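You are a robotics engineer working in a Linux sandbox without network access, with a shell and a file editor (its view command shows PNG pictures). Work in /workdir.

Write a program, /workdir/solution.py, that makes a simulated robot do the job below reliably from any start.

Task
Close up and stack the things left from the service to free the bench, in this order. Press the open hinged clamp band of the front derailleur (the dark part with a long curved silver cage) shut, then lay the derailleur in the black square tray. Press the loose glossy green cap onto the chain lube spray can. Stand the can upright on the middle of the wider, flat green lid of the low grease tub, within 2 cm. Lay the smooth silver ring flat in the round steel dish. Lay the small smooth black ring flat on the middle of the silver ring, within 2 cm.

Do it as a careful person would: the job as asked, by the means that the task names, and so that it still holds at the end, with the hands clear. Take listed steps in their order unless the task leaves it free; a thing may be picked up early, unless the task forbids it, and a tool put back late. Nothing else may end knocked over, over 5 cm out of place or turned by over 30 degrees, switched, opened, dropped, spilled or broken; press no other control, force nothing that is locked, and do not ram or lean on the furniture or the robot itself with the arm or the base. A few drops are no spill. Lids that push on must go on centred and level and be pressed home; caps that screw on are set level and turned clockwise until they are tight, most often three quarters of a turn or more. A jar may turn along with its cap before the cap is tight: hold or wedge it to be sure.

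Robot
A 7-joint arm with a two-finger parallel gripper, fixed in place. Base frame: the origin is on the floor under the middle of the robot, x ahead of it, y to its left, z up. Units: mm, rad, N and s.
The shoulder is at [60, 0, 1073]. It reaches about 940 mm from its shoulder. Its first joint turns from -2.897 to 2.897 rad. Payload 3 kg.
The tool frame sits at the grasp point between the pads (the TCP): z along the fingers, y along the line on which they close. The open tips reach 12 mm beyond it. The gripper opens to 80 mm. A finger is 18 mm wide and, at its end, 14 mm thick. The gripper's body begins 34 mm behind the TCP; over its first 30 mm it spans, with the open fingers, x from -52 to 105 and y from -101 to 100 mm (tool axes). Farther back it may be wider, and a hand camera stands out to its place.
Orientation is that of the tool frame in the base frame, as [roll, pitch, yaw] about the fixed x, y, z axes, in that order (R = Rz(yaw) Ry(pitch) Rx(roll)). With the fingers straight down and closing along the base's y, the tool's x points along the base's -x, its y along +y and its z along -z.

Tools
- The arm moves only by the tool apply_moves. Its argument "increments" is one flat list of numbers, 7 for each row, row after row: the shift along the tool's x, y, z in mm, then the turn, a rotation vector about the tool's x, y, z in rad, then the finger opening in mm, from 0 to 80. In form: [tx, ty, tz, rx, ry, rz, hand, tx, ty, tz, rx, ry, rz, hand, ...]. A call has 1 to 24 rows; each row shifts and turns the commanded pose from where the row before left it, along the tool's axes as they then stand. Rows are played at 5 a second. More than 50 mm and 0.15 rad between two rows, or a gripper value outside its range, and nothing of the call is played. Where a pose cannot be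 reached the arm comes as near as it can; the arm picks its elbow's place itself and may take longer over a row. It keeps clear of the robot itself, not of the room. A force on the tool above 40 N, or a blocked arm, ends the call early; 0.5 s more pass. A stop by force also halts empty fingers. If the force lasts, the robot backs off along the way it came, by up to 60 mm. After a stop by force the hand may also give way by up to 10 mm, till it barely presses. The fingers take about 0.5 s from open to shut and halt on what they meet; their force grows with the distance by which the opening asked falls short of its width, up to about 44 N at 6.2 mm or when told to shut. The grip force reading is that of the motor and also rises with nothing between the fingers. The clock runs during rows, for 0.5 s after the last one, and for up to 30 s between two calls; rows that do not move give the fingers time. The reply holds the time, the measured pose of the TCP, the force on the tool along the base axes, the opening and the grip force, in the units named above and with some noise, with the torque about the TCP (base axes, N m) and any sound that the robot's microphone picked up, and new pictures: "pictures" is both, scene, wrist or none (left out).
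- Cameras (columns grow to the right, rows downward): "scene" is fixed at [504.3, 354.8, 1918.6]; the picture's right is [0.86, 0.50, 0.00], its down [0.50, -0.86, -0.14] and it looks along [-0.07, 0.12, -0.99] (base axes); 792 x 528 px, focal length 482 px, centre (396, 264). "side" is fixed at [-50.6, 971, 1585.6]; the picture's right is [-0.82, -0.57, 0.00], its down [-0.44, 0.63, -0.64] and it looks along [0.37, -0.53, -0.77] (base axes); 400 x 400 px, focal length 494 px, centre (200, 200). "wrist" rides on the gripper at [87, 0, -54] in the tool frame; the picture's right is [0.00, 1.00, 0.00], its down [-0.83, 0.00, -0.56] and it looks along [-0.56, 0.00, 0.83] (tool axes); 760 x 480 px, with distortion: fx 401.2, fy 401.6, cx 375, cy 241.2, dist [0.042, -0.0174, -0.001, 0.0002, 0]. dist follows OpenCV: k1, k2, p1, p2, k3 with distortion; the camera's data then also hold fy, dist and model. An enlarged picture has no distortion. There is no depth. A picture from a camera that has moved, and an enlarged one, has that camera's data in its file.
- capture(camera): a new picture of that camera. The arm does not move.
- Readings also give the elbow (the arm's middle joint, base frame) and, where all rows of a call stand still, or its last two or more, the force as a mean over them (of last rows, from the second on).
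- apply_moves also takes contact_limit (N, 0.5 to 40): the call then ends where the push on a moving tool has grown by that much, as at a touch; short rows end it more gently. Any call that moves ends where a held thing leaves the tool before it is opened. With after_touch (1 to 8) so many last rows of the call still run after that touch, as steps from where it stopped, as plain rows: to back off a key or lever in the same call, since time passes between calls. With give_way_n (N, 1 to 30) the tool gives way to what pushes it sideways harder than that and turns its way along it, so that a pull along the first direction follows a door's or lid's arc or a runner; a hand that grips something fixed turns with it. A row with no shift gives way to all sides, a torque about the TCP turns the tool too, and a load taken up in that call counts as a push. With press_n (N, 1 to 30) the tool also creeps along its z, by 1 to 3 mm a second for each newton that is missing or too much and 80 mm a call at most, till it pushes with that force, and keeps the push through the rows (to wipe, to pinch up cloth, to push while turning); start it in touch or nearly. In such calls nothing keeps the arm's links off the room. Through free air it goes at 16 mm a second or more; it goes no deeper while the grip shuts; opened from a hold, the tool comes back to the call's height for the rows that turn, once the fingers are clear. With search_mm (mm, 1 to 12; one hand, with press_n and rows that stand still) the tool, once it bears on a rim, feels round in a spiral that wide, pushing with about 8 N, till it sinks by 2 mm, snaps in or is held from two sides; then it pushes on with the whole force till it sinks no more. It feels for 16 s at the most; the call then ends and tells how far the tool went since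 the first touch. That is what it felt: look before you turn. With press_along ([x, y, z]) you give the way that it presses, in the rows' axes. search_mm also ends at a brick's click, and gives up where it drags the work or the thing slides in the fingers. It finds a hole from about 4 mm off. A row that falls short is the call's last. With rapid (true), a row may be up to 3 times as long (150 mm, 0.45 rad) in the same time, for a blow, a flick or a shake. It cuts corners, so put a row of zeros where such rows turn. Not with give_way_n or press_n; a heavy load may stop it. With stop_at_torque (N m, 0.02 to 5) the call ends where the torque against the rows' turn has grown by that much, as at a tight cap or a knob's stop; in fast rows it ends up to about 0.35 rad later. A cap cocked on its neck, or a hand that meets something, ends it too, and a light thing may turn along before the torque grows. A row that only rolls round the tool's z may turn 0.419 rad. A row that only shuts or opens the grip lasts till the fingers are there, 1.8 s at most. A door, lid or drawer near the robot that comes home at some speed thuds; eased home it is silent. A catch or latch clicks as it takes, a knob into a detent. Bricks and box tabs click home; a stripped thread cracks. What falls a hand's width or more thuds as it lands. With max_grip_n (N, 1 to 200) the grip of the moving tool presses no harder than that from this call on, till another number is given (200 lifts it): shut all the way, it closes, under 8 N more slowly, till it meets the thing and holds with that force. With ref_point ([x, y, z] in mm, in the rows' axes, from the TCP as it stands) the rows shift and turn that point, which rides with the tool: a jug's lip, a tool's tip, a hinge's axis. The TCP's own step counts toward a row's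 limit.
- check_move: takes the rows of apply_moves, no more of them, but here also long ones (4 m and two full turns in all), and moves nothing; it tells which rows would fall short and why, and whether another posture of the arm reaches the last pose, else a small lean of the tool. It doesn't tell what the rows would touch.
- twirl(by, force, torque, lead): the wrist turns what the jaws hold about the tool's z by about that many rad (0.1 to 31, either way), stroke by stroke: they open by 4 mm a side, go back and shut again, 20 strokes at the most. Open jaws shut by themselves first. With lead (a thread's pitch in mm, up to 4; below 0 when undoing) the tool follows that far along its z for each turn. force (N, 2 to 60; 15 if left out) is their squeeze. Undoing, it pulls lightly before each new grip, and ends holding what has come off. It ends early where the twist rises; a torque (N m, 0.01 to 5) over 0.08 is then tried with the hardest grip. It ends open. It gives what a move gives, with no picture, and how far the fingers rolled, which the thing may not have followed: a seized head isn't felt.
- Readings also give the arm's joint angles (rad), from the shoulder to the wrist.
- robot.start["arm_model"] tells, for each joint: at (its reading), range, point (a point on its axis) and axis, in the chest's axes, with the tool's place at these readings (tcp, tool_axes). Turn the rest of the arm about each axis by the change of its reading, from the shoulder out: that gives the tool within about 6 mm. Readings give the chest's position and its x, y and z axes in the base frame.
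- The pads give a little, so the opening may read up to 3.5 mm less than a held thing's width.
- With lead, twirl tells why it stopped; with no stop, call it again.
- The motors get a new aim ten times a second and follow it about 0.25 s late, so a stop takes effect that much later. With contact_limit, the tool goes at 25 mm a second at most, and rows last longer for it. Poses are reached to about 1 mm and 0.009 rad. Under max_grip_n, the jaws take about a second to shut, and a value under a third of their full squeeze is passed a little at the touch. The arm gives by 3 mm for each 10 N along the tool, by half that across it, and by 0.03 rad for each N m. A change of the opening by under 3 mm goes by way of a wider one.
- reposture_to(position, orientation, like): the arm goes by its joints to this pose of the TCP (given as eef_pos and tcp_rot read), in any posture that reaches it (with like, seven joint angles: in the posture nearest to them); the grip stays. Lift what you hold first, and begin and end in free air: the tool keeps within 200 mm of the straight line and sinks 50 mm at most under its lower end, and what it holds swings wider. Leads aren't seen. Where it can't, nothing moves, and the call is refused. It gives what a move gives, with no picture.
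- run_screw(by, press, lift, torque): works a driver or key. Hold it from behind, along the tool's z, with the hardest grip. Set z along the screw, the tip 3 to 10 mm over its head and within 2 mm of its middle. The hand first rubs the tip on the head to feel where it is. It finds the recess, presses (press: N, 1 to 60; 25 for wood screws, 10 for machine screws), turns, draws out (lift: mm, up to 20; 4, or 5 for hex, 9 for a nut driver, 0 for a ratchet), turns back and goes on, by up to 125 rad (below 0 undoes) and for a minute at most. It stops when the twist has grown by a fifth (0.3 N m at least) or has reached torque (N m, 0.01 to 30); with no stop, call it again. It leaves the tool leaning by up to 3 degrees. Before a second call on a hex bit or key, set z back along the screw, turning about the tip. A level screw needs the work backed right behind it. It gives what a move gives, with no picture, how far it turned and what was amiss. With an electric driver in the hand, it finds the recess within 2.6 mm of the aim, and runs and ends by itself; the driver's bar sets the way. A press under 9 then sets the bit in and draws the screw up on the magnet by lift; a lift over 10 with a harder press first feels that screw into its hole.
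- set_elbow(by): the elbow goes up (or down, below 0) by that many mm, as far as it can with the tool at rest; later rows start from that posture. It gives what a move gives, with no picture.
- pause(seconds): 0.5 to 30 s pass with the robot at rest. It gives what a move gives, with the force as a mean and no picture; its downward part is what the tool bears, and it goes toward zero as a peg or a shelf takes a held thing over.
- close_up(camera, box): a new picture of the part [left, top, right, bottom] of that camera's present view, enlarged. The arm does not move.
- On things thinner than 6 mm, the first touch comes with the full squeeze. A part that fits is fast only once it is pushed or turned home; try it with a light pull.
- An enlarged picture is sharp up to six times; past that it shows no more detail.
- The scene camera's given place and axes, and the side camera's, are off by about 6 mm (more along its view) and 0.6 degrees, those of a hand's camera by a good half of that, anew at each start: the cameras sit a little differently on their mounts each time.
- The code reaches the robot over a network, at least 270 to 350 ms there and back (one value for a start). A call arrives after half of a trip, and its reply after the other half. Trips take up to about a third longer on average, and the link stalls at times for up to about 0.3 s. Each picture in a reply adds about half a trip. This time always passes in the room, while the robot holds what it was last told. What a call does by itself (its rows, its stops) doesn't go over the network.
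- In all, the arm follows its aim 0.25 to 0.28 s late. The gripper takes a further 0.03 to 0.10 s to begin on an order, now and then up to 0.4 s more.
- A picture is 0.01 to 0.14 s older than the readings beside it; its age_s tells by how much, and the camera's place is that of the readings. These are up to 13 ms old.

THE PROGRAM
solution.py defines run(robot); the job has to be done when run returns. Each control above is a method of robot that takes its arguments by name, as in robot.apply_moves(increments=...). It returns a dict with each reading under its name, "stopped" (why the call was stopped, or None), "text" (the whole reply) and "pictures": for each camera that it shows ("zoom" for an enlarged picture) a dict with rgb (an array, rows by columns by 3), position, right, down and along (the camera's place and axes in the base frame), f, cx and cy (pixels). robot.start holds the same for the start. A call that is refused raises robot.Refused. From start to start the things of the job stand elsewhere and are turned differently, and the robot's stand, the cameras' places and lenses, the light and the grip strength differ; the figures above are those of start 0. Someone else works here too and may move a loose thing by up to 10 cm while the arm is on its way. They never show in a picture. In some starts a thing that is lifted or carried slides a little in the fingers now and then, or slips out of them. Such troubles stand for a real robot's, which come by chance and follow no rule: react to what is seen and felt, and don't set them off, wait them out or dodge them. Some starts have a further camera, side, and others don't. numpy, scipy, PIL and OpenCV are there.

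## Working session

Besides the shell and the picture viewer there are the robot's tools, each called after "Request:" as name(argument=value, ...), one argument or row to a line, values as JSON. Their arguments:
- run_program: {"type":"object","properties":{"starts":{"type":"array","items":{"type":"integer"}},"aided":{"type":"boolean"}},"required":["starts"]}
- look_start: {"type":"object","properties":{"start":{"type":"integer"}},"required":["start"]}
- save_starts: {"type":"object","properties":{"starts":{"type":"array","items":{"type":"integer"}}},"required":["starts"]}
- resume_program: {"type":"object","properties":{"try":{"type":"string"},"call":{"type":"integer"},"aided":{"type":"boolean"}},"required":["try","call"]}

Start 0 reads:
time_s: 0.0
eef_pos: [107.8, 407.4, 1157.0]
tcp_rot: [3.141, 0.0, 3.141]
force: [0.6, -1.1, -0.4]
torque: [0.0, 0.02, -0.03]
opening: 79.8
gripper_force: 0.1
joint angles: [1.299, -0.475, 0.131, 2.323, 0.063, 1.29, 1.398]
elbow: [28.3, -65.7, 1390.0]
chest position: [0.0, 0.0, 1073.0]
chest axes: [[1.0, 0.0, 0.0], [0.0, 1.0, 0.0], [0.0, 0.0, 1.0]]
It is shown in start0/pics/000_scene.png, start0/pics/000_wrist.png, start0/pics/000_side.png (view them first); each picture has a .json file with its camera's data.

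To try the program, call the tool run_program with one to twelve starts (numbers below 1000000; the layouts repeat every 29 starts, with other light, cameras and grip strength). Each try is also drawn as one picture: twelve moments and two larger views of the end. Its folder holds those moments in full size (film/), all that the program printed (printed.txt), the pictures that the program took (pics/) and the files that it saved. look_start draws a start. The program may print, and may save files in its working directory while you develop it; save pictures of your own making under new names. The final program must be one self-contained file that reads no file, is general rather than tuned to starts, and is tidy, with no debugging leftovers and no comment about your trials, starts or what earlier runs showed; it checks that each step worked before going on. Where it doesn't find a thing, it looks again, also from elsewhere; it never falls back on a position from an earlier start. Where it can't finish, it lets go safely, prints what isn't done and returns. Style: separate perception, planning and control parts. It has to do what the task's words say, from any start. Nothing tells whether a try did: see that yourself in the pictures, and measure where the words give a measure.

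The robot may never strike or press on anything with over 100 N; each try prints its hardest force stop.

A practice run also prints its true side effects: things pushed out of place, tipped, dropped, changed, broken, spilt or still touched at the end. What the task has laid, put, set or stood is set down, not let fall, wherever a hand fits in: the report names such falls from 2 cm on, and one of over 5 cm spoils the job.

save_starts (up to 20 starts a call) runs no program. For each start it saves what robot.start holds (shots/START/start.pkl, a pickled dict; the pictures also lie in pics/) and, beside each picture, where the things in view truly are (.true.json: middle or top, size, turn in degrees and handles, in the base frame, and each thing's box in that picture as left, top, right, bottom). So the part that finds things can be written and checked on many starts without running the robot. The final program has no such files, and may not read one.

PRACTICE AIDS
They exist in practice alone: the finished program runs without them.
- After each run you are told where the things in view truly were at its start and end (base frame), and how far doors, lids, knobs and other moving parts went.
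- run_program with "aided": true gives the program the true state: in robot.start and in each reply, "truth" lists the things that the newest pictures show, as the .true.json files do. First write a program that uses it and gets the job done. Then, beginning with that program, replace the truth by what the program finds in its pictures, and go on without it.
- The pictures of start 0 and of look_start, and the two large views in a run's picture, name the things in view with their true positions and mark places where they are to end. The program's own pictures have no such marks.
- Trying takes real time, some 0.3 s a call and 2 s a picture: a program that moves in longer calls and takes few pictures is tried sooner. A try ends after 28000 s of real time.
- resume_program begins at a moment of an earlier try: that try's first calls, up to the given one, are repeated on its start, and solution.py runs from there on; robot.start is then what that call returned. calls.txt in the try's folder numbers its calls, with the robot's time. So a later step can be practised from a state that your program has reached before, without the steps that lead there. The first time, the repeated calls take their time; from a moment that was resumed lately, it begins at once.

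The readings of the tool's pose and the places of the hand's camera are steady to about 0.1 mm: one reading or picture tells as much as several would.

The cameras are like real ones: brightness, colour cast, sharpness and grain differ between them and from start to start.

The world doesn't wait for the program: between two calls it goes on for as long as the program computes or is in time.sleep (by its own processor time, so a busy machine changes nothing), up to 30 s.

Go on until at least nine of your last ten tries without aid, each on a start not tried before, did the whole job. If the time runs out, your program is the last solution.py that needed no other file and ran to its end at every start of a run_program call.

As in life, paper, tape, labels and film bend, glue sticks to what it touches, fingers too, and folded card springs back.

```bash
cd /workdir; ls -laR . | head -50; cat start0/pics/*.json; nproc; free -g; python3 -c "import cv2, numpy, scipy; print(cv2.__version__, numpy.__version__, scipy.__version__)"; pip list 2>/dev/null
```

```text
.:
total 16
drwxr-xr-x  4 agent agent 4096 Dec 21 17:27 .
drwxr-xr-x 22 root  root  4096 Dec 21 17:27 ..
drwxr-xr-x  2 agent agent 4096 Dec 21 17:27 pics
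drwxr-xr-x  3 agent agent 4096 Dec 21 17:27 start0

./pics:
total 8
drwxr-xr-x 2 agent agent 4096 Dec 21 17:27 .
drwxr-xr-x 4 agent agent 4096 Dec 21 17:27 ..

./start0:
total 12
drwxr-xr-x 3 agent agent 4096 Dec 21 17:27 .
drwxr-xr-x 4 agent agent 4096 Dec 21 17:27 ..
drwxr-xr-x 2 agent agent 4096 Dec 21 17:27 pics

./start0/pics:
total 1572
drwxr-xr-x 2 agent agent   4096 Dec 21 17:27 .
drwxr-xr-x 3 agent agent   4096 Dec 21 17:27 ..
-rw-r--r-- 1 agent agent    195 Jan  1  1970 000_scene.json
-rw-r--r-- 1 agent agent 731912 Jan  1  1970 000_scene.png
-rw-r--r-- 1 agent agent    196 Jan  1  1970 000_side.json
-rw-r--r-- 1 agent agent 306165 Jan  1  1970 000_side.png
-rw-r--r-- 1 agent agent    268 Jan  1  1970 000_wrist.json
-rw-r--r-- 1 agent agent 546946 Jan  1  1970 000_wrist.png
{"position": [504.3, 354.8, 1918.6], "right": [0.8635, 0.5044, 0.0], "down": [0.4998, -0.8555, -0.1354], "along": [-0.0683, 0.1169, -0.9908], "f": 482.0, "cx": 396.0, "cy": 264.0, "age_s": 0.095}{"position": [-50.6, 971.0, 1585.6], "right": [-0.8192, -0.5735, 0.0], "down": [-0.4387, 0.6267, -0.6441], "along": [0.3694, -0.5276, -0.765], "f": 493.6, "cx": 200.0, "cy": 200.0, "age_s": 0.079}{"position": [20.5, 408.2, 1209.8], "right": [-0.0004, 1.0, -0.0002], "down": [0.8269, 0.0004, 0.5623], "along": [0.5623, -0.0, -0.8269], "f": 401.2, "cx": 375.0, "cy": 241.2, "fy": 401.6, "dist": [0.042, -0.0174, -0.001, 0.0002, 0], "model": "radial", "age_s": 0.082}2
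               total        used        free      shared  buff/cache   available
Mem:               3           0           3           0           0           3
Swap:              0           0           0
4.12.0 2.3.5 1.16.1
```

View /workdir/start0/pics/000_scene.png

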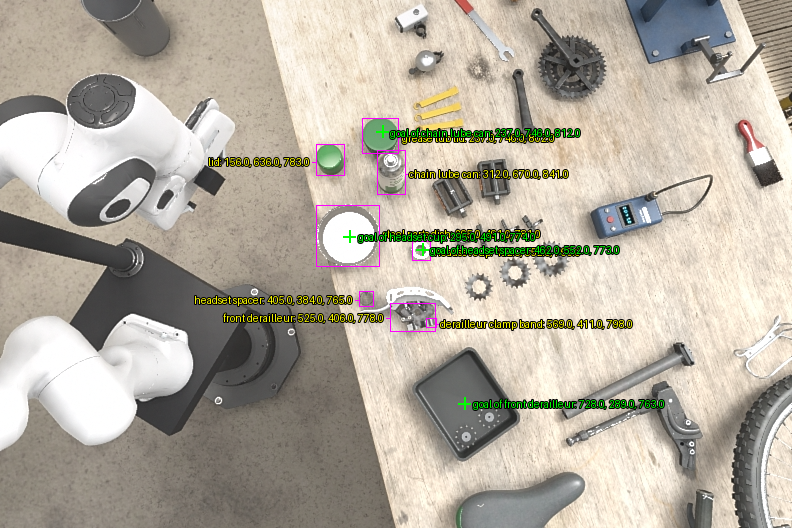

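View /workdir/start0/pics/000_wrist.png

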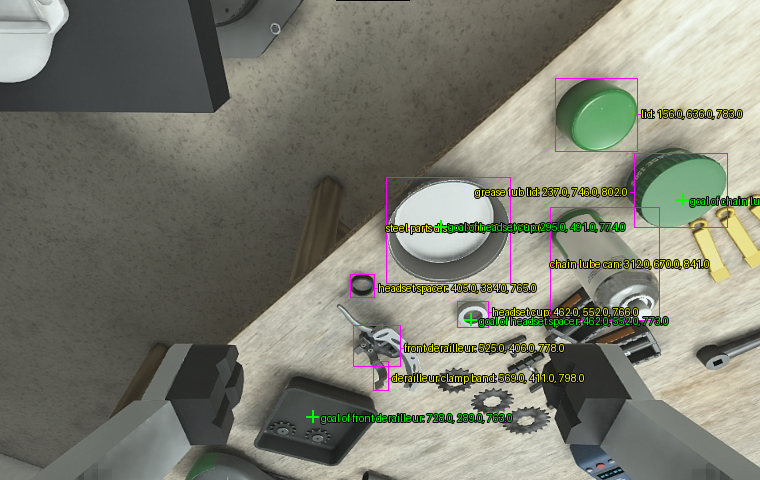

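View /workdir/start0/pics/000_side.png

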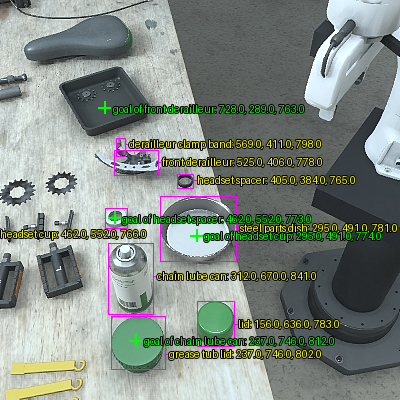

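Request:
save_starts(
  starts=[0,1,2,3,4,5,6,7,8,9,10,11,12,13,14,15,16,17,18,19],
)

```text
shots/0: start.pkl, pics/000_scene.true.json, pics/000_wrist.true.json, pics/000_side.true.json
shots/1: start.pkl, pics/000_scene.true.json, pics/000_wrist.true.json, pics/000_side.true.json
shots/2: start.pkl, pics/000_scene.true.json, pics/000_wrist.true.json, pics/000_side.true.json
shots/3: start.pkl, pics/000_scene.true.json, pics/000_wrist.true.json, pics/000_side.true.json
shots/4: start.pkl, pics/000_scene.true.json, pics/000_wrist.true.json, pics/000_side.true.json
shots/5: start.pkl, pics/000_scene.true.json, pics/000_wrist.true.json, pics/000_side.true.json
shots/6: start.pkl, pics/000_scene.true.json, pics/000_wrist.true.json, pics/000_side.true.json
shots/7: start.pkl, pics/000_scene.true.json, pics/000_wrist.true.json, pics/000_side.true.json
shots/8: start.pkl, pics/000_scene.true.json, pics/000_wrist.true.json, pics/000_side.true.json
shots/9: start.pkl, pics/000_scene.true.json, pics/000_wrist.true.json, pics/000_side.true.json
shots/10: start.pkl, pics/000_scene.true.json, pics/000_wrist.true.json, pics/000_side.true.json
shots/11: start.pkl, pics/000_scene.true.json, pics/000_wrist.true.json, pics/000_side.true.json
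shots/12: start.pkl, pics/000_scene.true.json, pics/000_wrist.true.json, pics/000_side.true.json
shots/13: start.pkl, pics/000_scene.true.json, pics/000_wrist.true.json, pics/000_side.true.json
shots/14: start.pkl, pics/000_scene.true.json, pics/000_wrist.true.json, pics/000_side.true.json
shots/15: start.pkl, pics/000_scene.true.json, pics/000_wrist.true.json, pics/000_side.true.json
shots/16: start.pkl, pics/000_scene.true.json, pics/000_wrist.true.json, pics/000_side.true.json
shots/17: start.pkl, pics/000_scene.true.json, pics/000_wrist.true.json, pics/000_side.true.json
shots/18: start.pkl, pics/000_scene.true.json, pics/000_wrist.true.json, pics/000_side.true.json
shots/19: start.pkl, pics/000_scene.true.json, pics/000_wrist.true.json, pics/000_side.true.json
```

```bash
cd /workdir; ls -R shots/0; cat shots/0/pics/000_scene.true.json; echo; python3 -c "
import pickle
d=pickle.load(open('shots/0/start.pkl','rb'))
for k,v in d.items():
    if k=='pictures':
        for c,p in v.items(): print(c,{kk:(vv if kk!='rgb' else vv.shape) for kk,vv in p.items()})
    else: print(k,repr(v))
"
```

```text
shots/0:
pics
start.pkl

shots/0/pics:
000_scene.json
000_scene.png
000_scene.true.json
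000_side.json
000_side.png
000_side.true.json
000_wrist.json
000_wrist.png
000_wrist.true.json
{"time_s": 0.0, "things": [{"name": "derailleur clamp band", "centre": [569.0, 411.0, 798.0], "handles": [[568.0, 410.0, 816.0]], "moves": "turns", "axis": [-0.69, 0.72, 0.0], "pivot": [560.0, 402.0, 777.0], "now": 100.0, "shut_open": [0.0, 100.0], "box": [426, 318, 436, 327]}, {"name": "front derailleur", "centre": [525.0, 406.0, 778.0], "size": [71.0, 106.0, 37.0], "yaw": 134.0, "tilt": 0, "foot_top_z": [760.0, 797.0], "box": [390, 303, 435, 331]}, {"name": "gear tray", "top": [728.0, 289.0, 763.0], "size": [146.0, 176.0], "yaw": 64.0}, {"name": "chain lube can", "centre": [312.0, 670.0, 841.0], "size": [66.0, 66.0, 162.0], "yaw": 77.0, "tilt": 0, "foot_top_z": [760.0, 921.0], "box": [377, 150, 405, 194]}, {"name": "grease tub lid", "centre": [237.0, 746.0, 802.0], "size": [86.0, 86.0, 14.0], "yaw": -45.0, "tilt": 0, "foot_top_z": [795.0, 809.0], "box": [362, 118, 398, 153]}, {"name": "headset cup", "centre": [462.0, 552.0, 766.0], "size": [45.0, 45.0, 12.0], "yaw": 40.0, "tilt": 0, "foot_top_z": [760.0, 772.0], "box": [412, 241, 430, 260]}, {"name": "parts dish", "top": [295.0, 491.0, 774.0], "size": [94.0, 94.0], "yaw": 46.0}, {"name": "headset spacer", "centre": [405.0, 384.0, 765.0], "size": [35.0, 35.0, 10.0], "yaw": 177.0, "tilt": 0, "foot_top_z": [760.0, 770.0], "box": [359, 291, 373, 306]}, {"name": "steel parts dish", "centre": [295.0, 491.0, 781.0], "size": [150.0, 146.0, 42.0], "yaw": 46.0, "tilt": 0, "foot_top_z": [760.0, 802.0], "box": [316, 205, 379, 266]}, {"name": "lid", "centre": [156.0, 636.0, 783.0], "size": [66.0, 66.0, 46.0], "yaw": -45.0, "tilt": 0, "foot_top_z": [760.0, 805.0], "box": [316, 144, 344, 175]}]}
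stopped None
text 'time_s: 0.0\neef_pos: [107.8, 407.4, 1157.0]\ntcp_rot: [3.141, 0.0, 3.141]\nforce: [0.6, -1.1, -0.4]\ntorque: [0.0, 0.02, -0.03]\nopening: 79.8\ngripper_force: 0.1\njoint angles: [1.299, -0.475, 0.131, 2.323, 0.063, 1.29, 1.398]\nelbow: [28.3, -65.7, 1390.0]\nchest position: [0.0, 0.0, 1073.0]\nchest axes: [[1.0, 0.0, 0.0], [0.0, 1.0, 0.0], [0.0, 0.0, 1.0]]'
time_s 0.0
eef_pos [107.8, 407.4, 1157.0]
tcp_rot [3.141, 0.0, 3.141]
force [0.6, -1.1, -0.4]
torque [0.0, 0.02, -0.03]
opening 79.8
gripper_force 0.1
joint angles [1.299, -0.475, 0.131, 2.323, 0.063, 1.29, 1.398]
elbow [28.3, -65.7, 1390.0]
chest position [0.0, 0.0, 1073.0]
chest axes [[1.0, 0.0, 0.0], [0.0, 1.0, 0.0], [0.0, 0.0, 1.0]]
scene {'position': array([ 504.3,  354.8, 1918.6]), 'right': array([0.8635, 0.5044, 0.    ]), 'down': array([ 0.4998, -0.8555, -0.1354]), 'along': array([-0.0683,  0.1169, -0.9908]), 'f': 482.0, 'cx': 396.0, 'cy': 264.0, 'age_s': 0.095, 'rgb': (528, 792, 3)}
wrist {'position': array([  20.5,  408.2, 1209.8]), 'right': array([-4.e-04,  1.e+00, -2.e-04]), 'down': array([8.269e-01, 4.000e-04, 5.623e-01]), 'along': array([ 0.5623, -0.    , -0.8269]), 'f': 401.2, 'cx': 375.0, 'cy': 241.2, 'fy': 401.6, 'dist': array([ 0.042 , -0.0174, -0.001 ,  0.0002,  0.    ]), 'model': 'radial', 'age_s': 0.082, 'rgb': (480, 760, 3)}
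side {'position': array([ -50.6,  971. , 1585.6]), 'right': array([-0.8192, -0.5735,  0.    ]), 'down': array([-0.4387,  0.6267, -0.6441]), 'along': array([ 0.3694, -0.5276, -0.765 ]), 'f': 493.6, 'cx': 200.0, 'cy': 200.0, 'age_s': 0.079, 'rgb': (400, 400, 3)}
arm_model {'at': [1.29765, -0.47456, 0.13177, 2.32373, 0.06266, 1.28962, 1.39749], 'range': [[-2.86234, 2.86234], [-1.72788, 1.72788], [-2.86234, 2.86234], [0.10472, 3.03687], [-2.86234, 2.86234], [-0.57596, 3.12414], [-3.64774, 2.07694]], 'point': [[60.0, 0.0, 0.0], [60.0, 0.0, 0.0], [21.0, -139.1, 281.1], [30.2, -66.1, 318.4], [92.7, 320.7, 291.0], [92.7, 320.7, 291.0], [107.8, 407.4, 184.0]], 'axis': [[0.0, 0.0, 1.0], [-0.9629, 0.2698, 0.0], [-0.1233, -0.4401, 0.8895], [-0.9861, 0.1549, -0.06], [0.1656, 0.9463, -0.2776], [-0.985, 0.1724, 0.0001], [-0.0001, -0.0001, -1.0]], 'slides': [False, False, False, False, False, False, False], 'tcp': [107.8, 407.4, 84.0], 'tool_axes': [[-1.0, -0.0001, 0.0001], [-0.0001, 1.0, -0.0001], [-0.0001, -0.0001, -1.0]]}
```

Request:
save_starts(
  starts=[20,21,22,23,24,25,26,27,28,29,30,31,32,33,34,35,36,37,38,39],
)

```text
shots/20: start.pkl, pics/000_scene.true.json, pics/000_wrist.true.json, pics/000_side.true.json
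shots/21: start.pkl, pics/000_scene.true.json, pics/000_wrist.true.json, pics/000_side.true.json
shots/22: start.pkl, pics/000_scene.true.json, pics/000_wrist.true.json, pics/000_side.true.json
shots/23: start.pkl, pics/000_scene.true.json, pics/000_wrist.true.json, pics/000_side.true.json
shots/24: start.pkl, pics/000_scene.true.json, pics/000_wrist.true.json, pics/000_side.true.json
shots/25: start.pkl, pics/000_scene.true.json, pics/000_wrist.true.json, pics/000_side.true.json
shots/26: start.pkl, pics/000_scene.true.json, pics/000_wrist.true.json, pics/000_side.true.json
shots/27: start.pkl, pics/000_scene.true.json, pics/000_wrist.true.json, pics/000_side.true.json
shots/28: start.pkl, pics/000_scene.true.json, pics/000_wrist.true.json, pics/000_side.true.json
shots/29: start.pkl, pics/000_scene.true.json, pics/000_wrist.true.json, pics/000_side.true.json
shots/30: start.pkl, pics/000_scene.true.json, pics/000_wrist.true.json, pics/000_side.true.json
shots/31: start.pkl, pics/000_scene.true.json, pics/000_wrist.true.json, pics/000_side.true.json
shots/32: start.pkl, pics/000_scene.true.json, pics/000_wrist.true.json, pics/000_side.true.json
shots/33: start.pkl, pics/000_scene.true.json, pics/000_wrist.true.json, pics/000_side.true.json
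shots/34: start.pkl, pics/000_scene.true.json, pics/000_wrist.true.json, pics/000_side.true.json
shots/35: start.pkl, pics/000_scene.true.json, pics/000_wrist.true.json, pics/000_side.true.json
shots/36: start.pkl, pics/000_scene.true.json, pics/000_wrist.true.json, pics/000_side.true.json
shots/37: start.pkl, pics/000_scene.true.json, pics/000_wrist.true.json, pics/000_side.true.json
shots/38: start.pkl, pics/000_scene.true.json, pics/000_wrist.true.json, pics/000_side.true.json
shots/39: start.pkl, pics/000_scene.true.json, pics/000_wrist.true.json, pics/000_side.true.json
```

```bash
cd /workdir; python3 -c "
import pickle,json,glob,os
for s in range(40):
    if not os.path.exists(f'shots/{s}/start.pkl'): continue
    d=pickle.load(open(f'shots/{s}/start.pkl','rb'))
    print('==',s,d['eef_pos'],d['tcp_rot'],d['chest position'],list(d['pictures']), d['pictures']['scene']['position'],d['pictures']['scene']['along'],d['pictures']['scene']['f'], d['pictures']['scene']['rgb'].shape)
    T=json.load(open(f'shots/{s}/pics/000_scene.true.json'))
    for t in T['things']:
        print('   ',t['name'],t.get('centre',t.get('top')),t.get('size'),t.get('yaw'),t.get('now',''),t.get('foot_top_z',''))
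" | head -230
```

```text
== 0 [107.8, 407.4, 1157.0] [3.141, 0.0, 3.141] [0.0, 0.0, 1073.0] ['scene', 'wrist', 'side'] [ 504.3  354.8 1918.6] [-0.0683  0.1169 -0.9908] 482.0 (528, 792, 3)
    derailleur clamp band [569.0, 411.0, 798.0] None None 100.0 
    front derailleur [525.0, 406.0, 778.0] [71.0, 106.0, 37.0] 134.0  [760.0, 797.0]
    gear tray [728.0, 289.0, 763.0] [146.0, 176.0] 64.0  
    chain lube can [312.0, 670.0, 841.0] [66.0, 66.0, 162.0] 77.0  [760.0, 921.0]
    grease tub lid [237.0, 746.0, 802.0] [86.0, 86.0, 14.0] -45.0  [795.0, 809.0]
    headset cup [462.0, 552.0, 766.0] [45.0, 45.0, 12.0] 40.0  [760.0, 772.0]
    parts dish [295.0, 491.0, 774.0] [94.0, 94.0] 46.0  
    headset spacer [405.0, 384.0, 765.0] [35.0, 35.0, 10.0] 177.0  [760.0, 770.0]
    steel parts dish [295.0, 491.0, 781.0] [150.0, 146.0, 42.0] 46.0  [760.0, 802.0]
    lid [156.0, 636.0, 783.0] [66.0, 66.0, 46.0] -45.0  [760.0, 805.0]
== 1 [391.8, 122.0, 1089.9] [3.141, 0.0, -3.141] [0.0, -0.0, 1073.2] ['scene', 'wrist', 'side'] [ 632.6 -253.5 2024.6] [-0.0529  0.0024 -0.9986] 570.1 (528, 792, 3)
    derailleur clamp band [412.0, -450.0, 798.0] None None 100.0 
    front derailleur [417.0, -494.0, 778.0] [71.0, 106.0, 37.0] -137.0  [760.0, 797.0]
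    gear tray [310.0, -693.0, 763.0] [146.0, 176.0] 40.0  
    chain lube can [940.0, -6.0, 841.0] [66.0, 66.0, 162.0] 137.0  [760.0, 921.0]
    grease tub lid [781.0, -202.0, 802.0] [86.0, 86.0, 14.0] -135.0  [795.0, 809.0]
    headset cup [506.0, -420.0, 766.0] [45.0, 45.0, 12.0] 17.0  [760.0, 772.0]
    parts dish [598.0, -288.0, 774.0] [94.0, 94.0] 174.0  
    headset spacer [556.0, -466.0, 765.0] [35.0, 35.0, 10.0] 21.0  [760.0, 770.0]
== 2 [422.0, 101.0, 1068.8] [-3.141, 0.0, -3.141] [0.1, 0.0, 1073.0] ['scene', 'wrist', 'side'] [ 462.2 -302.9 2035.8] [ 0.1567  0.0253 -0.9873] 570.2 (528, 792, 3)
    derailleur clamp band [518.0, -469.0, 798.0] None None 100.0 
    front derailleur [510.0, -513.0, 778.0] [71.0, 106.0, 37.0] -153.0  [760.0, 797.0]
    gear tray [443.0, -692.0, 763.0] [146.0, 176.0] 127.0  
    chain lube can [946.0, 64.0, 841.0] [66.0, 66.0, 162.0] 96.0  [760.0, 921.0]
    grease tub lid [817.0, -166.0, 802.0] [86.0, 86.0, 14.0] -135.0  [795.0, 809.0]
    headset cup [600.0, -425.0, 766.0] [45.0, 45.0, 12.0] 5.0  [760.0, 772.0]
    parts dish [610.0, -233.0, 774.0] [94.0, 94.0] -119.0  
    headset spacer [478.0, -400.0, 765.0] [35.0, 35.0, 10.0] 24.0  [760.0, 770.0]
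    lid [707.0, -85.0, 783.0] [66.0, 66.0, 46.0] -135.0  [760.0, 805.0]
== 3 [402.5, 40.6, 1121.4] [-3.142, 0.0, 3.142] [0.1, 0.0, 1073.1] ['scene', 'wrist', 'side'] [ 584.1  -55.1 2012. ] [-0.0487  0.1454 -0.9882] 403.1 (528, 792, 3)
    derailleur clamp band [742.0, -6.0, 798.0] None None 100.0 
    front derailleur [706.0, -31.0, 778.0] [71.0, 106.0, 37.0] 163.0  [760.0, 797.0]
    gear tray [791.0, -240.0, 763.0] [146.0, 176.0] 170.0  
    chain lube can [561.0, 667.0, 841.0] [66.0, 66.0, 162.0] 141.0  [760.0, 921.0]
    grease tub lid [695.0, 460.0, 802.0] [86.0, 86.0, 14.0] -90.0  [795.0, 809.0]
    headset cup [507.0, 118.0, 766.0] [45.0, 45.0, 12.0] -84.0  [760.0, 772.0]
    parts dish [662.0, 312.0, 774.0] [94.0, 94.0] -4.0  
    headset spacer [506.0, -51.0, 765.0] [35.0, 35.0, 10.0] 81.0  [760.0, 770.0]
    derailleur cage [678.0, -7.0, 802.0] None None -0.0 
    derailleur cable arm [652.0, -100.0, 798.0] None None -0.0 
== 4 [355.6, 329.7, 1055.6] [-3.142, 0.0, -3.141] [0.2, -0.0, 1073.1] ['scene', 'wrist', 'side'] [ 530.8  728.1 1944.5] [-0.2147 -0.1742 -0.961 ] 699.6 (528, 792, 3)
    derailleur clamp band [517.0, 486.0, 798.0] None None 100.0 
    front derailleur [494.0, 448.0, 778.0] [71.0, 106.0, 37.0] -173.0  [760.0, 797.0]
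    gear tray [718.0, 312.0, 763.0] [146.0, 176.0] 145.0  
    chain lube can [11.0, 847.0, 841.0] [66.0, 66.0, 162.0] 28.0  [760.0, 921.0]
    grease tub lid [166.0, 746.0, 802.0] [86.0, 86.0, 14.0] -45.0  [795.0, 809.0]
    headset cup [384.0, 395.0, 766.0] [45.0, 45.0, 12.0] 43.0  [760.0, 772.0]
    parts dish [215.0, 526.0, 774.0] [94.0, 94.0] -127.0  
    headset spacer [390.0, 573.0, 765.0] [35.0, 35.0, 10.0] 163.0  [760.0, 770.0]
    derailleur cable arm [472.0, 363.0, 798.0] None None -0.0 
    derailleur cage [458.0, 458.0, 802.0] None None -0.0 
    steel parts dish [215.0, 526.0, 781.0] [150.0, 146.0, 42.0] -127.0  [760.0, 802.0]
    16-tooth sprocket [559.0, 544.0, 761.0] [69.0, 69.0, 2.0] -45.0  [760.0, 762.0]
    worn brake pad [473.0, 624.0, 765.0] [66.0, 34.0, 10.0] -55.0  [760.0, 770.0]
== 5 [337.7, 348.3, 1095.0] [-3.141, 0.0, 3.141] [-0.2, 0.0, 1072.9] ['scene', 'wrist', 'side'] [ 577.   412.1 1995.8] [-0.1832  0.0155 -0.983 ] 417.4 (528, 792, 3)
    derailleur clamp band [650.0, 389.0, 798.0] None None 100.0 
    front derailleur [607.0, 376.0, 778.0] [71.0, 106.0, 37.0] 145.0  [760.0, 797.0]
    gear tray [799.0, 319.0, 763.0] [146.0, 176.0] -145.0  
    chain lube can [21.0, 803.0, 841.0] [66.0, 66.0, 162.0] 5.0  [760.0, 921.0]
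    grease tub lid [237.0, 746.0, 802.0] [86.0, 86.0, 14.0] -45.0  [795.0, 809.0]
    headset cup [389.0, 365.0, 766.0] [45.0, 45.0, 12.0] -134.0  [760.0, 772.0]
    parts dish [341.0, 501.0, 774.0] [94.0, 94.0] 152.0  
    headset spacer [497.0, 353.0, 765.0] [35.0, 35.0, 10.0] -170.0  [760.0, 770.0]
    steel parts dish [341.0, 501.0, 781.0] [150.0, 146.0, 42.0] 152.0  [760.0, 802.0]
    derailleur cable arm [535.0, 327.0, 798.0] None None -0.0 
    derailleur cage [588.0, 407.0, 802.0] None None -0.0 
== 6 [392.1, 82.3, 1127.8] [-3.141, 0.0, 3.142] [-0.1, 0.1, 1073.0] ['scene', 'wrist', 'side'] [ -76.6  447.7 1929.7] [ 0.2874 -0.0364 -0.9571] 501.9 (528, 792, 3)
    derailleur clamp band [466.0, 218.0, 798.0] None None 100.0 
    front derailleur [509.0, 227.0, 778.0] [71.0, 106.0, 37.0] -40.0  [760.0, 797.0]
    gear tray [747.0, 199.0, 763.0] [146.0, 176.0] 49.0  
    chain lube can [9.0, 740.0, 841.0] [66.0, 66.0, 162.0] 146.0  [760.0, 921.0]
    grease tub lid [202.0, 569.0, 802.0] [86.0, 86.0, 14.0] -45.0  [795.0, 809.0]
    headset cup [429.0, 160.0, 766.0] [45.0, 45.0, 12.0] 101.0  [760.0, 772.0]
    parts dish [281.0, 373.0, 774.0] [94.0, 94.0] 162.0  
    headset spacer [457.0, 326.0, 765.0] [35.0, 35.0, 10.0] -117.0  [760.0, 770.0]
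    derailleur cage [526.0, 194.0, 802.0] None None -0.0 
    derailleur cable arm [586.0, 269.0, 798.0] None None -0.0 
== 7 [427.5, 222.9, 1159.2] [3.141, 0.0, -3.142] [0.1, 0.1, 1072.9] ['scene', 'wrist', 'side'] [ 232.8  826.3 1908.4] [ 0.0772 -0.2273 -0.9708] 588.2 (528, 792, 3)
    derailleur clamp band [580.0, 504.0, 798.0] None None 100.0 
    front derailleur [539.0, 487.0, 778.0] [71.0, 106.0, 37.0] 151.0  [760.0, 797.0]
    gear tray [703.0, 403.0, 763.0] [146.0, 176.0] 148.0  
    chain lube can [102.0, 868.0, 841.0] [66.0, 66.0, 162.0] -33.0  [760.0, 921.0]
    grease tub lid [202.0, 781.0, 802.0] [86.0, 86.0, 14.0] -45.0  [795.0, 809.0]
    headset cup [424.0, 402.0, 766.0] [45.0, 45.0, 12.0] -135.0  [760.0, 772.0]
    parts dish [293.0, 633.0, 774.0] [94.0, 94.0] -45.0  
    headset spacer [346.0, 496.0, 765.0] [35.0, 35.0, 10.0] 90.0  [760.0, 770.0]
    derailleur cable arm [471.0, 431.0, 798.0] None None -0.0 
== 8 [292.3, 477.5, 1119.3] [3.142, 0.0, -3.142] [0.1, -0.2, 1072.9] ['scene', 'wrist', 'side'] [ 583.7  442.4 2016.9] [-0.1687  0.0505 -0.9844] 378.3 (528, 792, 3)
    derailleur clamp band [650.0, 343.0, 798.0] None None 100.0 
    front derailleur [643.0, 299.0, 778.0] [71.0, 106.0, 37.0] -151.0  [760.0, 797.0]
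    gear tray [835.0, 213.0, 763.0] [146.0, 176.0] -145.0  
    chain lube can [101.0, 786.0, 841.0] [66.0, 66.0, 162.0] 116.0  [760.0, 921.0]
    grease tub lid [272.0, 640.0, 802.0] [86.0, 86.0, 14.0] -45.0  [795.0, 809.0]
    headset cup [437.0, 269.0, 766.0] [45.0, 45.0, 12.0] 65.0  [760.0, 772.0]
    parts dish [436.0, 460.0, 774.0] [94.0, 94.0] -146.0  
    headset spacer [347.0, 357.0, 765.0] [35.0, 35.0, 10.0] 33.0  [760.0, 770.0]
    lid [191.0, 530.0, 783.0] [66.0, 66.0, 46.0] -45.0  [760.0, 805.0]
    steel parts dish [436.0, 460.0, 781.0] [150.0, 146.0, 42.0] -146.0  [760.0, 802.0]
    grease tub [272.0, 640.0, 782.0] [78.0, 78.0, 45.0] -45.0  [760.0, 805.0]
    left pedal [495.0, 608.0, 772.0] [90.0, 68.0, 25.0] -33.0  [760.0, 785.0]
    left pedal spindle [542.0, 578.0, 772.0] None None -0.0 
== 9 [380.1, 103.7, 1061.2] [-3.141, 0.0, 3.142] [0.0, 0.1, 1073.0] ['scene', 'wrist', 'side'] [ 506.7  121.3 1941.1] [-0.0498  0.4009 -0.9148] 609.9 (528, 792, 3)
    derailleur clamp band [604.0, 461.0, 798.0] None None 100.0 
    front derailleur [566.0, 438.0, 778.0] [71.0, 106.0, 37.0] 158.0  [760.0, 797.0]
    gear tray [785.0, 344.0, 763.0] [146.0, 176.0] -158.0  
    chain lube can [152.0, 886.0, 841.0] [66.0, 66.0, 162.0] 96.0  [760.0, 921.0]
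    grease tub lid [237.0, 746.0, 802.0] [86.0, 86.0, 14.0] -45.0  [795.0, 809.0]
    headset cup [465.0, 552.0, 766.0] [45.0, 45.0, 12.0] -71.0  [760.0, 772.0]
    parts dish [350.0, 612.0, 774.0] [94.0, 94.0] 134.0  
    headset spacer [343.0, 423.0, 765.0] [35.0, 35.0, 10.0] 172.0  [760.0, 770.0]
    derailleur cable arm [506.0, 374.0, 798.0] None None -0.0 
== 10 [61.2, 447.2, 1116.1] [-3.142, 0.0, 3.142] [0.0, -0.1, 1073.1] ['scene', 'wrist', 'side'] [ 476.8  138.  1883.1] [-0.0864  0.3837 -0.9194] 558.6 (528, 792, 3)
    derailleur clamp band [537.0, 387.0, 799.0] None None 100.0 
    front derailleur [538.0, 431.0, 779.0] [71.0, 106.0, 37.0] 37.0  [760.0, 798.0]
    gear tray [714.0, 334.0, 763.0] [146.0, 176.0] -69.0  
    chain lube can [142.0, 856.0, 841.0] [66.0, 66.0, 162.0] -41.0  [760.0, 921.0]
    grease tub lid [202.0, 781.0, 802.0] [86.0, 86.0, 14.0] -45.0  [795.0, 809.0]
    headset cup [398.0, 631.0, 766.0] [45.0, 45.0, 12.0] 130.0  [760.0, 772.0]
    parts dish [269.0, 551.0, 774.0] [94.0, 94.0] -54.0  
    headset spacer [393.0, 464.0, 765.0] [35.0, 35.0, 10.0] 50.0  [760.0, 770.0]
    lid [120.0, 672.0, 783.0] [66.0, 66.0, 46.0] -45.0  [760.0, 805.0]
    steel parts dish [269.0, 551.0, 781.0] [150.0, 146.0, 42.0] -54.0  [760.0, 802.0]
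== 11 [363.5, 394.0, 1149.0] [-3.141, 0.0, 3.141] [-0.1, -0.2, 1073.0] ['scene', 'wrist', 'side'] [ 429.3  319.5 2027.9] [ 0.0245 -0.1112 -0.9935] 431.2 (528, 792, 3)
    derailleur clamp band [639.0, -108.0, 798.0] None None 100.0 
    front derailleur [627.0, -65.0, 778.0] [71.0, 106.0, 37.0] 53.0  [760.0, 797.0]
    gear tray [767.0, -252.0, 763.0] [146.0, 176.0] -4.0  
    chain lube can [470.0, 676.0, 841.0] [66.0, 66.0, 162.0] 86.0  [760.0, 921.0]
    grease tub lid [645.0, 410.0, 802.0] [86.0, 86.0, 14.0] -90.0  [795.0, 809.0]
    headset cup [663.0, 168.0, 766.0] [45.0, 45.0, 12.0] 158.0  [760.0, 772.0]
    parts dish [519.0, 213.0, 774.0] [94.0, 94.0] 23.0  
    headset spacer [494.0, -33.0, 765.0] [35.0, 35.0, 10.0] 73.0  [760.0, 770.0]
    lid [510.0, 390.0, 783.0] [66.0, 66.0, 46.0] -90.0  [760.0, 805.0]
    steel parts dish [519.0, 213.0, 781.0] [150.0, 146.0, 42.0] 23.0  [760.0, 802.0]
== 12 [479.7, 53.3, 1055.4] [-3.142, 0.0, -3.141] [0.2, 0.1, 1072.9] ['scene', 'wrist', 'side'] [ 480.7  199.6 1986.9] [-0.0566  0.1597 -0.9855] 527.8 (528, 792, 3)
    derailleur clamp band [598.0, 232.0, 798.0] None None 100.0 
    front derailleur [642.0, 234.0, 778.0] [71.0, 106.0, 37.0] -50.0  [760.0, 797.0]
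    gear tray [834.0, 81.0, 763.0] [146.0, 176.0] -47.0  
    chain lube can [182.0, 687.0, 841.0] [66.0, 66.0, 162.0] 140.0  [760.0, 921.0]
    grease tub lid [343.0, 499.0, 802.0] [86.0, 86.0, 14.0] -45.0  [795.0, 809.0]
    headset cup [576.0, 281.0, 766.0] [45.0, 45.0, 12.0] -36.0  [760.0, 772.0]
    parts dish [406.0, 307.0, 774.0] [94.0, 94.0] 40.0  
    headset spacer [538.0, 173.0, 765.0] [35.0, 35.0, 10.0] 50.0  [760.0, 770.0]
    derailleur cage [653.0, 198.0, 802.0] None None -0.0 
    steel parts dish [406.0, 307.0, 781.0] [150.0, 146.0, 42.0] 40.0  [760.0, 802.0]
    jockey wheel [757.0, 66.0, 767.0] [48.0, 48.0, 7.0] 53.0  [764.0, 771.0]
    derailleur cable arm [726.0, 262.0, 798.0] None None -0.0 
    jockey wheel [809.0, 19.0, 767.0] [48.0, 48.0, 7.0] 73.0  [764.0, 771.0]
== 13 [-11.8, 423.5, 1072.7] [-3.141, 0.0, -3.14] [-0.2, -0.1, 1073.0] ['scene', 'wrist', 'side'] [ 319.6  420.4 1954.4] [ 0.0407  0.1124 -0.9928] 725.3 (528, 792, 3)
    derailleur clamp band [514.0, 440.0, 798.0] None None 100.0 
    front derailleur [558.0, 445.0, 778.0] [71.0, 106.0, 37.0] -45.0  [760.0, 797.0]
    gear tray [753.0, 405.0, 763.0] [146.0, 176.0] -43.0  
    chain lube can [92.0, 771.0, 841.0] [66.0, 66.0, 162.0] 29.0  [760.0, 921.0]
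    grease tub lid [237.0, 817.0, 802.0] [86.0, 86.0, 14.0] -45.0  [795.0, 809.0]
    headset cup [523.0, 559.0, 766.0] [45.0, 45.0, 12.0] 39.0  [760.0, 772.0]
    parts dish [362.0, 657.0, 774.0] [94.0, 94.0] -19.0  
    headset spacer [474.0, 477.0, 765.0] [35.0, 35.0, 10.0] 13.0  [760.0, 770.0]
    lid [155.0, 707.0, 783.0] [66.0, 66.0, 46.0] -45.0  [760.0, 805.0]
== 14 [451.9, 241.9, 1054.0] [3.141, 0.0, -3.141] [0.0, 0.1, 1072.8] ['scene', 'wrist', 'side'] [ 614.9  100.1 1985.8] [-0.0328  0.0699 -0.997 ] 446.2 (528, 792, 3)
    derailleur clamp band [722.0, -79.0, 798.0] None None 100.0 
    front derailleur [683.0, -57.0, 778.0] [71.0, 106.0, 37.0] 98.0  [760.0, 797.0]
    gear tray [753.0, -237.0, 763.0] [146.0, 176.0] 89.0  
    chain lube can [527.0, 605.0, 841.0] [66.0, 66.0, 162.0] -121.0  [760.0, 921.0]
    grease tub lid [695.0, 460.0, 802.0] [86.0, 86.0, 14.0] -90.0  [795.0, 809.0]
    headset cup [533.0, -44.0, 766.0] [45.0, 45.0, 12.0] -131.0  [760.0, 772.0]
    parts dish [634.0, 269.0, 774.0] [94.0, 94.0] 107.0  
    headset spacer [592.0, 114.0, 765.0] [35.0, 35.0, 10.0] 63.0  [760.0, 770.0]
    steel parts dish [634.0, 269.0, 781.0] [150.0, 146.0, 42.0] 107.0  [760.0, 802.0]
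    lid [560.0, 440.0, 783.0] [66.0, 66.0, 46.0] -90.0  [760.0, 805.0]
    derailleur cable arm [598.0, -37.0, 798.0] None None -0.0 
    grease tub [695.0, 460.0, 782.0] [78.0, 78.0, 45.0] -90.0  [760.0, 805.0]
    derailleur cage [693.0, -22.0, 802.0] None None -0.0 
== 15 [363.9, 267.7, 1107.4] [-3.141, 0.0, 3.141] [0.2, -0.2, 1072.9] ['scene', 'wrist', 'side'] [ 698.4   -5.6 1955.1] [-0.1621  0.1288 -0.9783] 488.3 (528, 792, 3)
    derailleur clamp band [556.0, -48.0, 798.0] None None 100.0 
    front derailleur [569.0, -90.0, 778.0] [71.0, 106.0, 37.0] -125.0  [760.0, 797.0]
    gear tray [655.0, -253.0, 763.0] [146.0, 176.0] -91.0  
    chain lube can [561.0, 649.0, 841.0] [66.0, 66.0, 162.0] 159.0  [760.0, 921.0]
    grease tub lid [645.0, 410.0, 802.0] [86.0, 86.0, 14.0] -90.0  [795.0, 809.0]
    headset cup [545.0, 10.0, 766.0] [45.0, 45.0, 12.0] 169.0  [760.0, 772.0]
    parts dish [539.0, 245.0, 774.0] [94.0, 94.0] -22.0  
    headset spacer [576.0, 89.0, 765.0] [35.0, 35.0, 10.0] 155.0  [760.0, 770.0]
    lid [510.0, 390.0, 783.0] [66.0, 66.0, 46.0] -90.0  [760.0, 805.0]
    steel parts dish [539.0, 245.0, 781.0] [150.0, 146.0, 42.0] -22.0  [760.0, 802.0]
== 16 [398.0, 100.0, 1070.6] [-3.142, 0.0, -3.141] [0.0, 0.1, 1072.9] ['scene', 'wrist', 'side'] [  75.   678.5 1909.2] [ 0.1945 -0.1851 -0.9633] 515.1 (528, 792, 3)
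    derailleur clamp band [504.0, 368.0, 798.0] None None 100.0 
    front derailleur [544.0, 350.0, 778.0] [71.0, 106.0, 37.0] -77.0  [760.0, 797.0]
    gear tray [764.0, 284.0, 763.0] [146.0, 176.0] -145.0  
    chain lube can [86.0, 793.0, 841.0] [66.0, 66.0, 162.0] -174.0  [760.0, 921.0]
    grease tub lid [202.0, 711.0, 802.0] [86.0, 86.0, 14.0] -45.0  [795.0, 809.0]
    headset cup [483.0, 460.0, 766.0] [45.0, 45.0, 12.0] 128.0  [760.0, 772.0]
    parts dish [275.0, 544.0, 774.0] [94.0, 94.0] 105.0  
    headset spacer [420.0, 489.0, 765.0] [35.0, 35.0, 10.0] -31.0  [760.0, 770.0]
    derailleur cage [538.0, 314.0, 802.0] None None -0.0 
    derailleur cable arm [631.0, 338.0, 798.0] None None -0.0 
== 17 [434.1, 48.8, 1075.9] [3.141, 0.0, -3.141] [0.0, 0.1, 1072.9] ['scene', 'wrist', 'side'] [ 609.3   43.7 2037.2] [-0.0925  0.0932 -0.9913] 422.4 (528, 792, 3)
    derailleur clamp band [645.0, -97.0, 798.0] None None 100.0 
    front derailleur [619.0, -61.0, 778.0] [71.0, 106.0, 37.0] 75.0  [760.0, 797.0]
    gear tray [758.0, -247.0, 763.0] [146.0, 176.0] -171.0  
    chain lube can [507.0, 692.0, 841.0] [66.0, 66.0, 162.0] 7.0  [760.0, 921.0]
    grease tub lid [645.0, 410.0, 802.0] [86.0, 86.0, 14.0] -90.0  [795.0, 809.0]
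    headset cup [466.0, 20.0, 766.0] [45.0, 45.0, 12.0] -166.0  [760.0, 772.0]
    parts dish [550.0, 260.0, 774.0] [94.0, 94.0] -95.0  
    headset spacer [467.0, 94.0, 765.0] [35.0, 35.0, 10.0] -174.0  [760.0, 770.0]
    derailleur cable arm [548.0, -10.0, 798.0] None None -0.0 
    derailleur cage [642.0, -32.0, 802.0] None None -0.0 
    steel parts dish [550.0, 260.0, 781.0] [150.0, 146.0, 42.0] -95.0  [760.0, 802.0]
== 18 [429.1, -25.0, 1125.9] [-3.142, 0.0, 3.141] [-0.0, 0.1, 1073.0] ['scene', 'wrist', 'side'] [ 680.9  145.  1981.3] [-0.1711  0.0152 -0.9851] 689.5 (528, 792, 3)
    derailleur clamp band [622.0, -94.0, 798.0] None None 100.0 
    front derailleur [661.0, -72.0, 778.0] [71.0, 106.0, 37.0] -23.0  [760.0, 797.0]
    gear tray [708.0, -276.0, 763.0] [146.0, 176.0] -6.0  
    chain lube can [470.0, 571.0, 841.0] [66.0, 66.0, 162.0] -88.0  [760.0, 921.0]
    grease tub lid [645.0, 410.0, 802.0] [86.0, 86.0, 14.0] -90.0  [795.0, 809.0]
    headset cup [476.0, 66.0, 766.0] [45.0, 45.0, 12.0] 44.0  [760.0, 772.0]
    parts dish [605.0, 240.0, 774.0] [94.0, 94.0] -90.0  
    headset spacer [483.0, 270.0, 765.0] [35.0, 35.0, 10.0] 31.0  [760.0, 770.0]
    derailleur cage [686.0, -99.0, 802.0] None None -0.0 
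    derailleur cable arm [722.0, -9.0, 798.0] None None -0.0 
== 19 [460.0, -39.0, 1108.1] [-3.142, 0.0, 3.142] [-0.1, 0.0, 1072.9] ['scene', 'wrist', 'side'] [ 756.1 -553.3 1977.7] [-0.2247  0.2653 -0.9376] 671.5 (528, 792, 3)
    derailleur clamp band [362.0, -510.0, 798.0] None None 100.0 
    front derailleur [394.0, -540.0, 778.0] [71.0, 106.0, 37.0] -94.0  [760.0, 797.0]
    gear tray [281.0, -726.0, 763.0] [146.0, 176.0] 54.0  
    chain lube can [808.0, 127.0, 841.0] [66.0, 66.0, 162.0] 178.0  [760.0, 921.0]
    grease tub lid [711.0, -201.0, 802.0] [86.0, 86.0, 14.0] -135.0  [795.0, 809.0]
    headset cup [416.0, -402.0, 766.0] [45.0, 45.0, 12.0] -96.0  [760.0, 772.0]
    parts dish [456.0, -261.0, 774.0] [94.0, 94.0] 144.0  
    headset spacer [320.0, -353.0, 765.0] [35.0, 35.0, 10.0] -173.0  [760.0, 770.0]
    lid [601.0, -120.0, 783.0] [66.0, 66.0, 46.0] -135.0  [760.0, 805.0]
    steel parts dish [456.0, -261.0, 781.0] [150.0, 146.0, 42.0] 144.0  [760.0, 802.0]
    grease tub [711.0, -201.0, 782.0] [78.0, 78.0, 45.0] -135.0  [760.0, 805.0]
== 20 [182.7, 427.8, 1085.6] [-3.142, 0.0, 3.142] [0.1, -0.0, 1073.0] ['scene', 'wrist', 'side'] [ 179.1  391.1 1936.3] [ 0.0875  0.0924 -0.9919] 725.3 (528, 792, 3)Traceback (most recent call last):
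  File "<string>", line 9, in <module>
    print('   ',t['name'],t.get('centre',t.get('top')),t.get('size'),t.get('yaw'),t.get('now',''),t.get('foot_top_z',''))
    ~~~~~^^^^^^^^^^^^^^^^^^^^^^^^^^^^^^^^^^^^^^^^^^^^^^^^^^^^^^^^^^^^^^^^^^^^^^^^^^^^^^^^^^^^^^^^^^^^^^^^^^^^^^^^^^^^^^^^
BrokenPipeError: [Errno 32] Broken pipe
```

```bash
cd /workdir; mkdir -p dev view; cat > dev/mont.py <<'E'
import cv2,numpy as np,sys
def mont(ims,cols,size=None):
    if size is None: size=(max(i.shape[1] for i in ims),max(i.shape[0] for i in ims))
    out=[]
    for im in ims:
        s=min(size[0]/im.shape[1],size[1]/im.shape[0])
        if abs(s-1)>1e-6: im=cv2.resize(im,None,fx=s,fy=s,interpolation=cv2.INTER_AREA if s<1 else cv2.INTER_CUBIC)
        c=np.zeros((size[1],size[0],3),np.uint8); c[:im.shape[0],:im.shape[1]]=im[:size[1],:size[0]]; out.append(c)
    while len(out)%cols: out.append(np.zeros_like(out[0]))
    return np.vstack([np.hstack(out[i:i+cols]) for i in range(0,len(out),cols)])
if __name__=='__main__':
    out=sys.argv[1]; cols=int(sys.argv[2]); w=int(sys.argv[3]); h=int(sys.argv[4])
    ims=[]
    for f in sys.argv[5:]:
        im=cv2.imread(f); cv2.putText(im,f[-28:],(5,18),0,0.6,(0,0,255),2); ims.append(im)
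    cv2.imwrite(out,mont(ims,cols,(w,h)))
E
python3 dev/mont.py view/m1.png 2 792 528 shots/{1,2,3,4,5,6}/pics/000_scene.png
python3 dev/mont.py view/m2.png 2 792 528 shots/{7,8,9,10,11,13}/pics/000_scene.png
```

```text
(no output)
```

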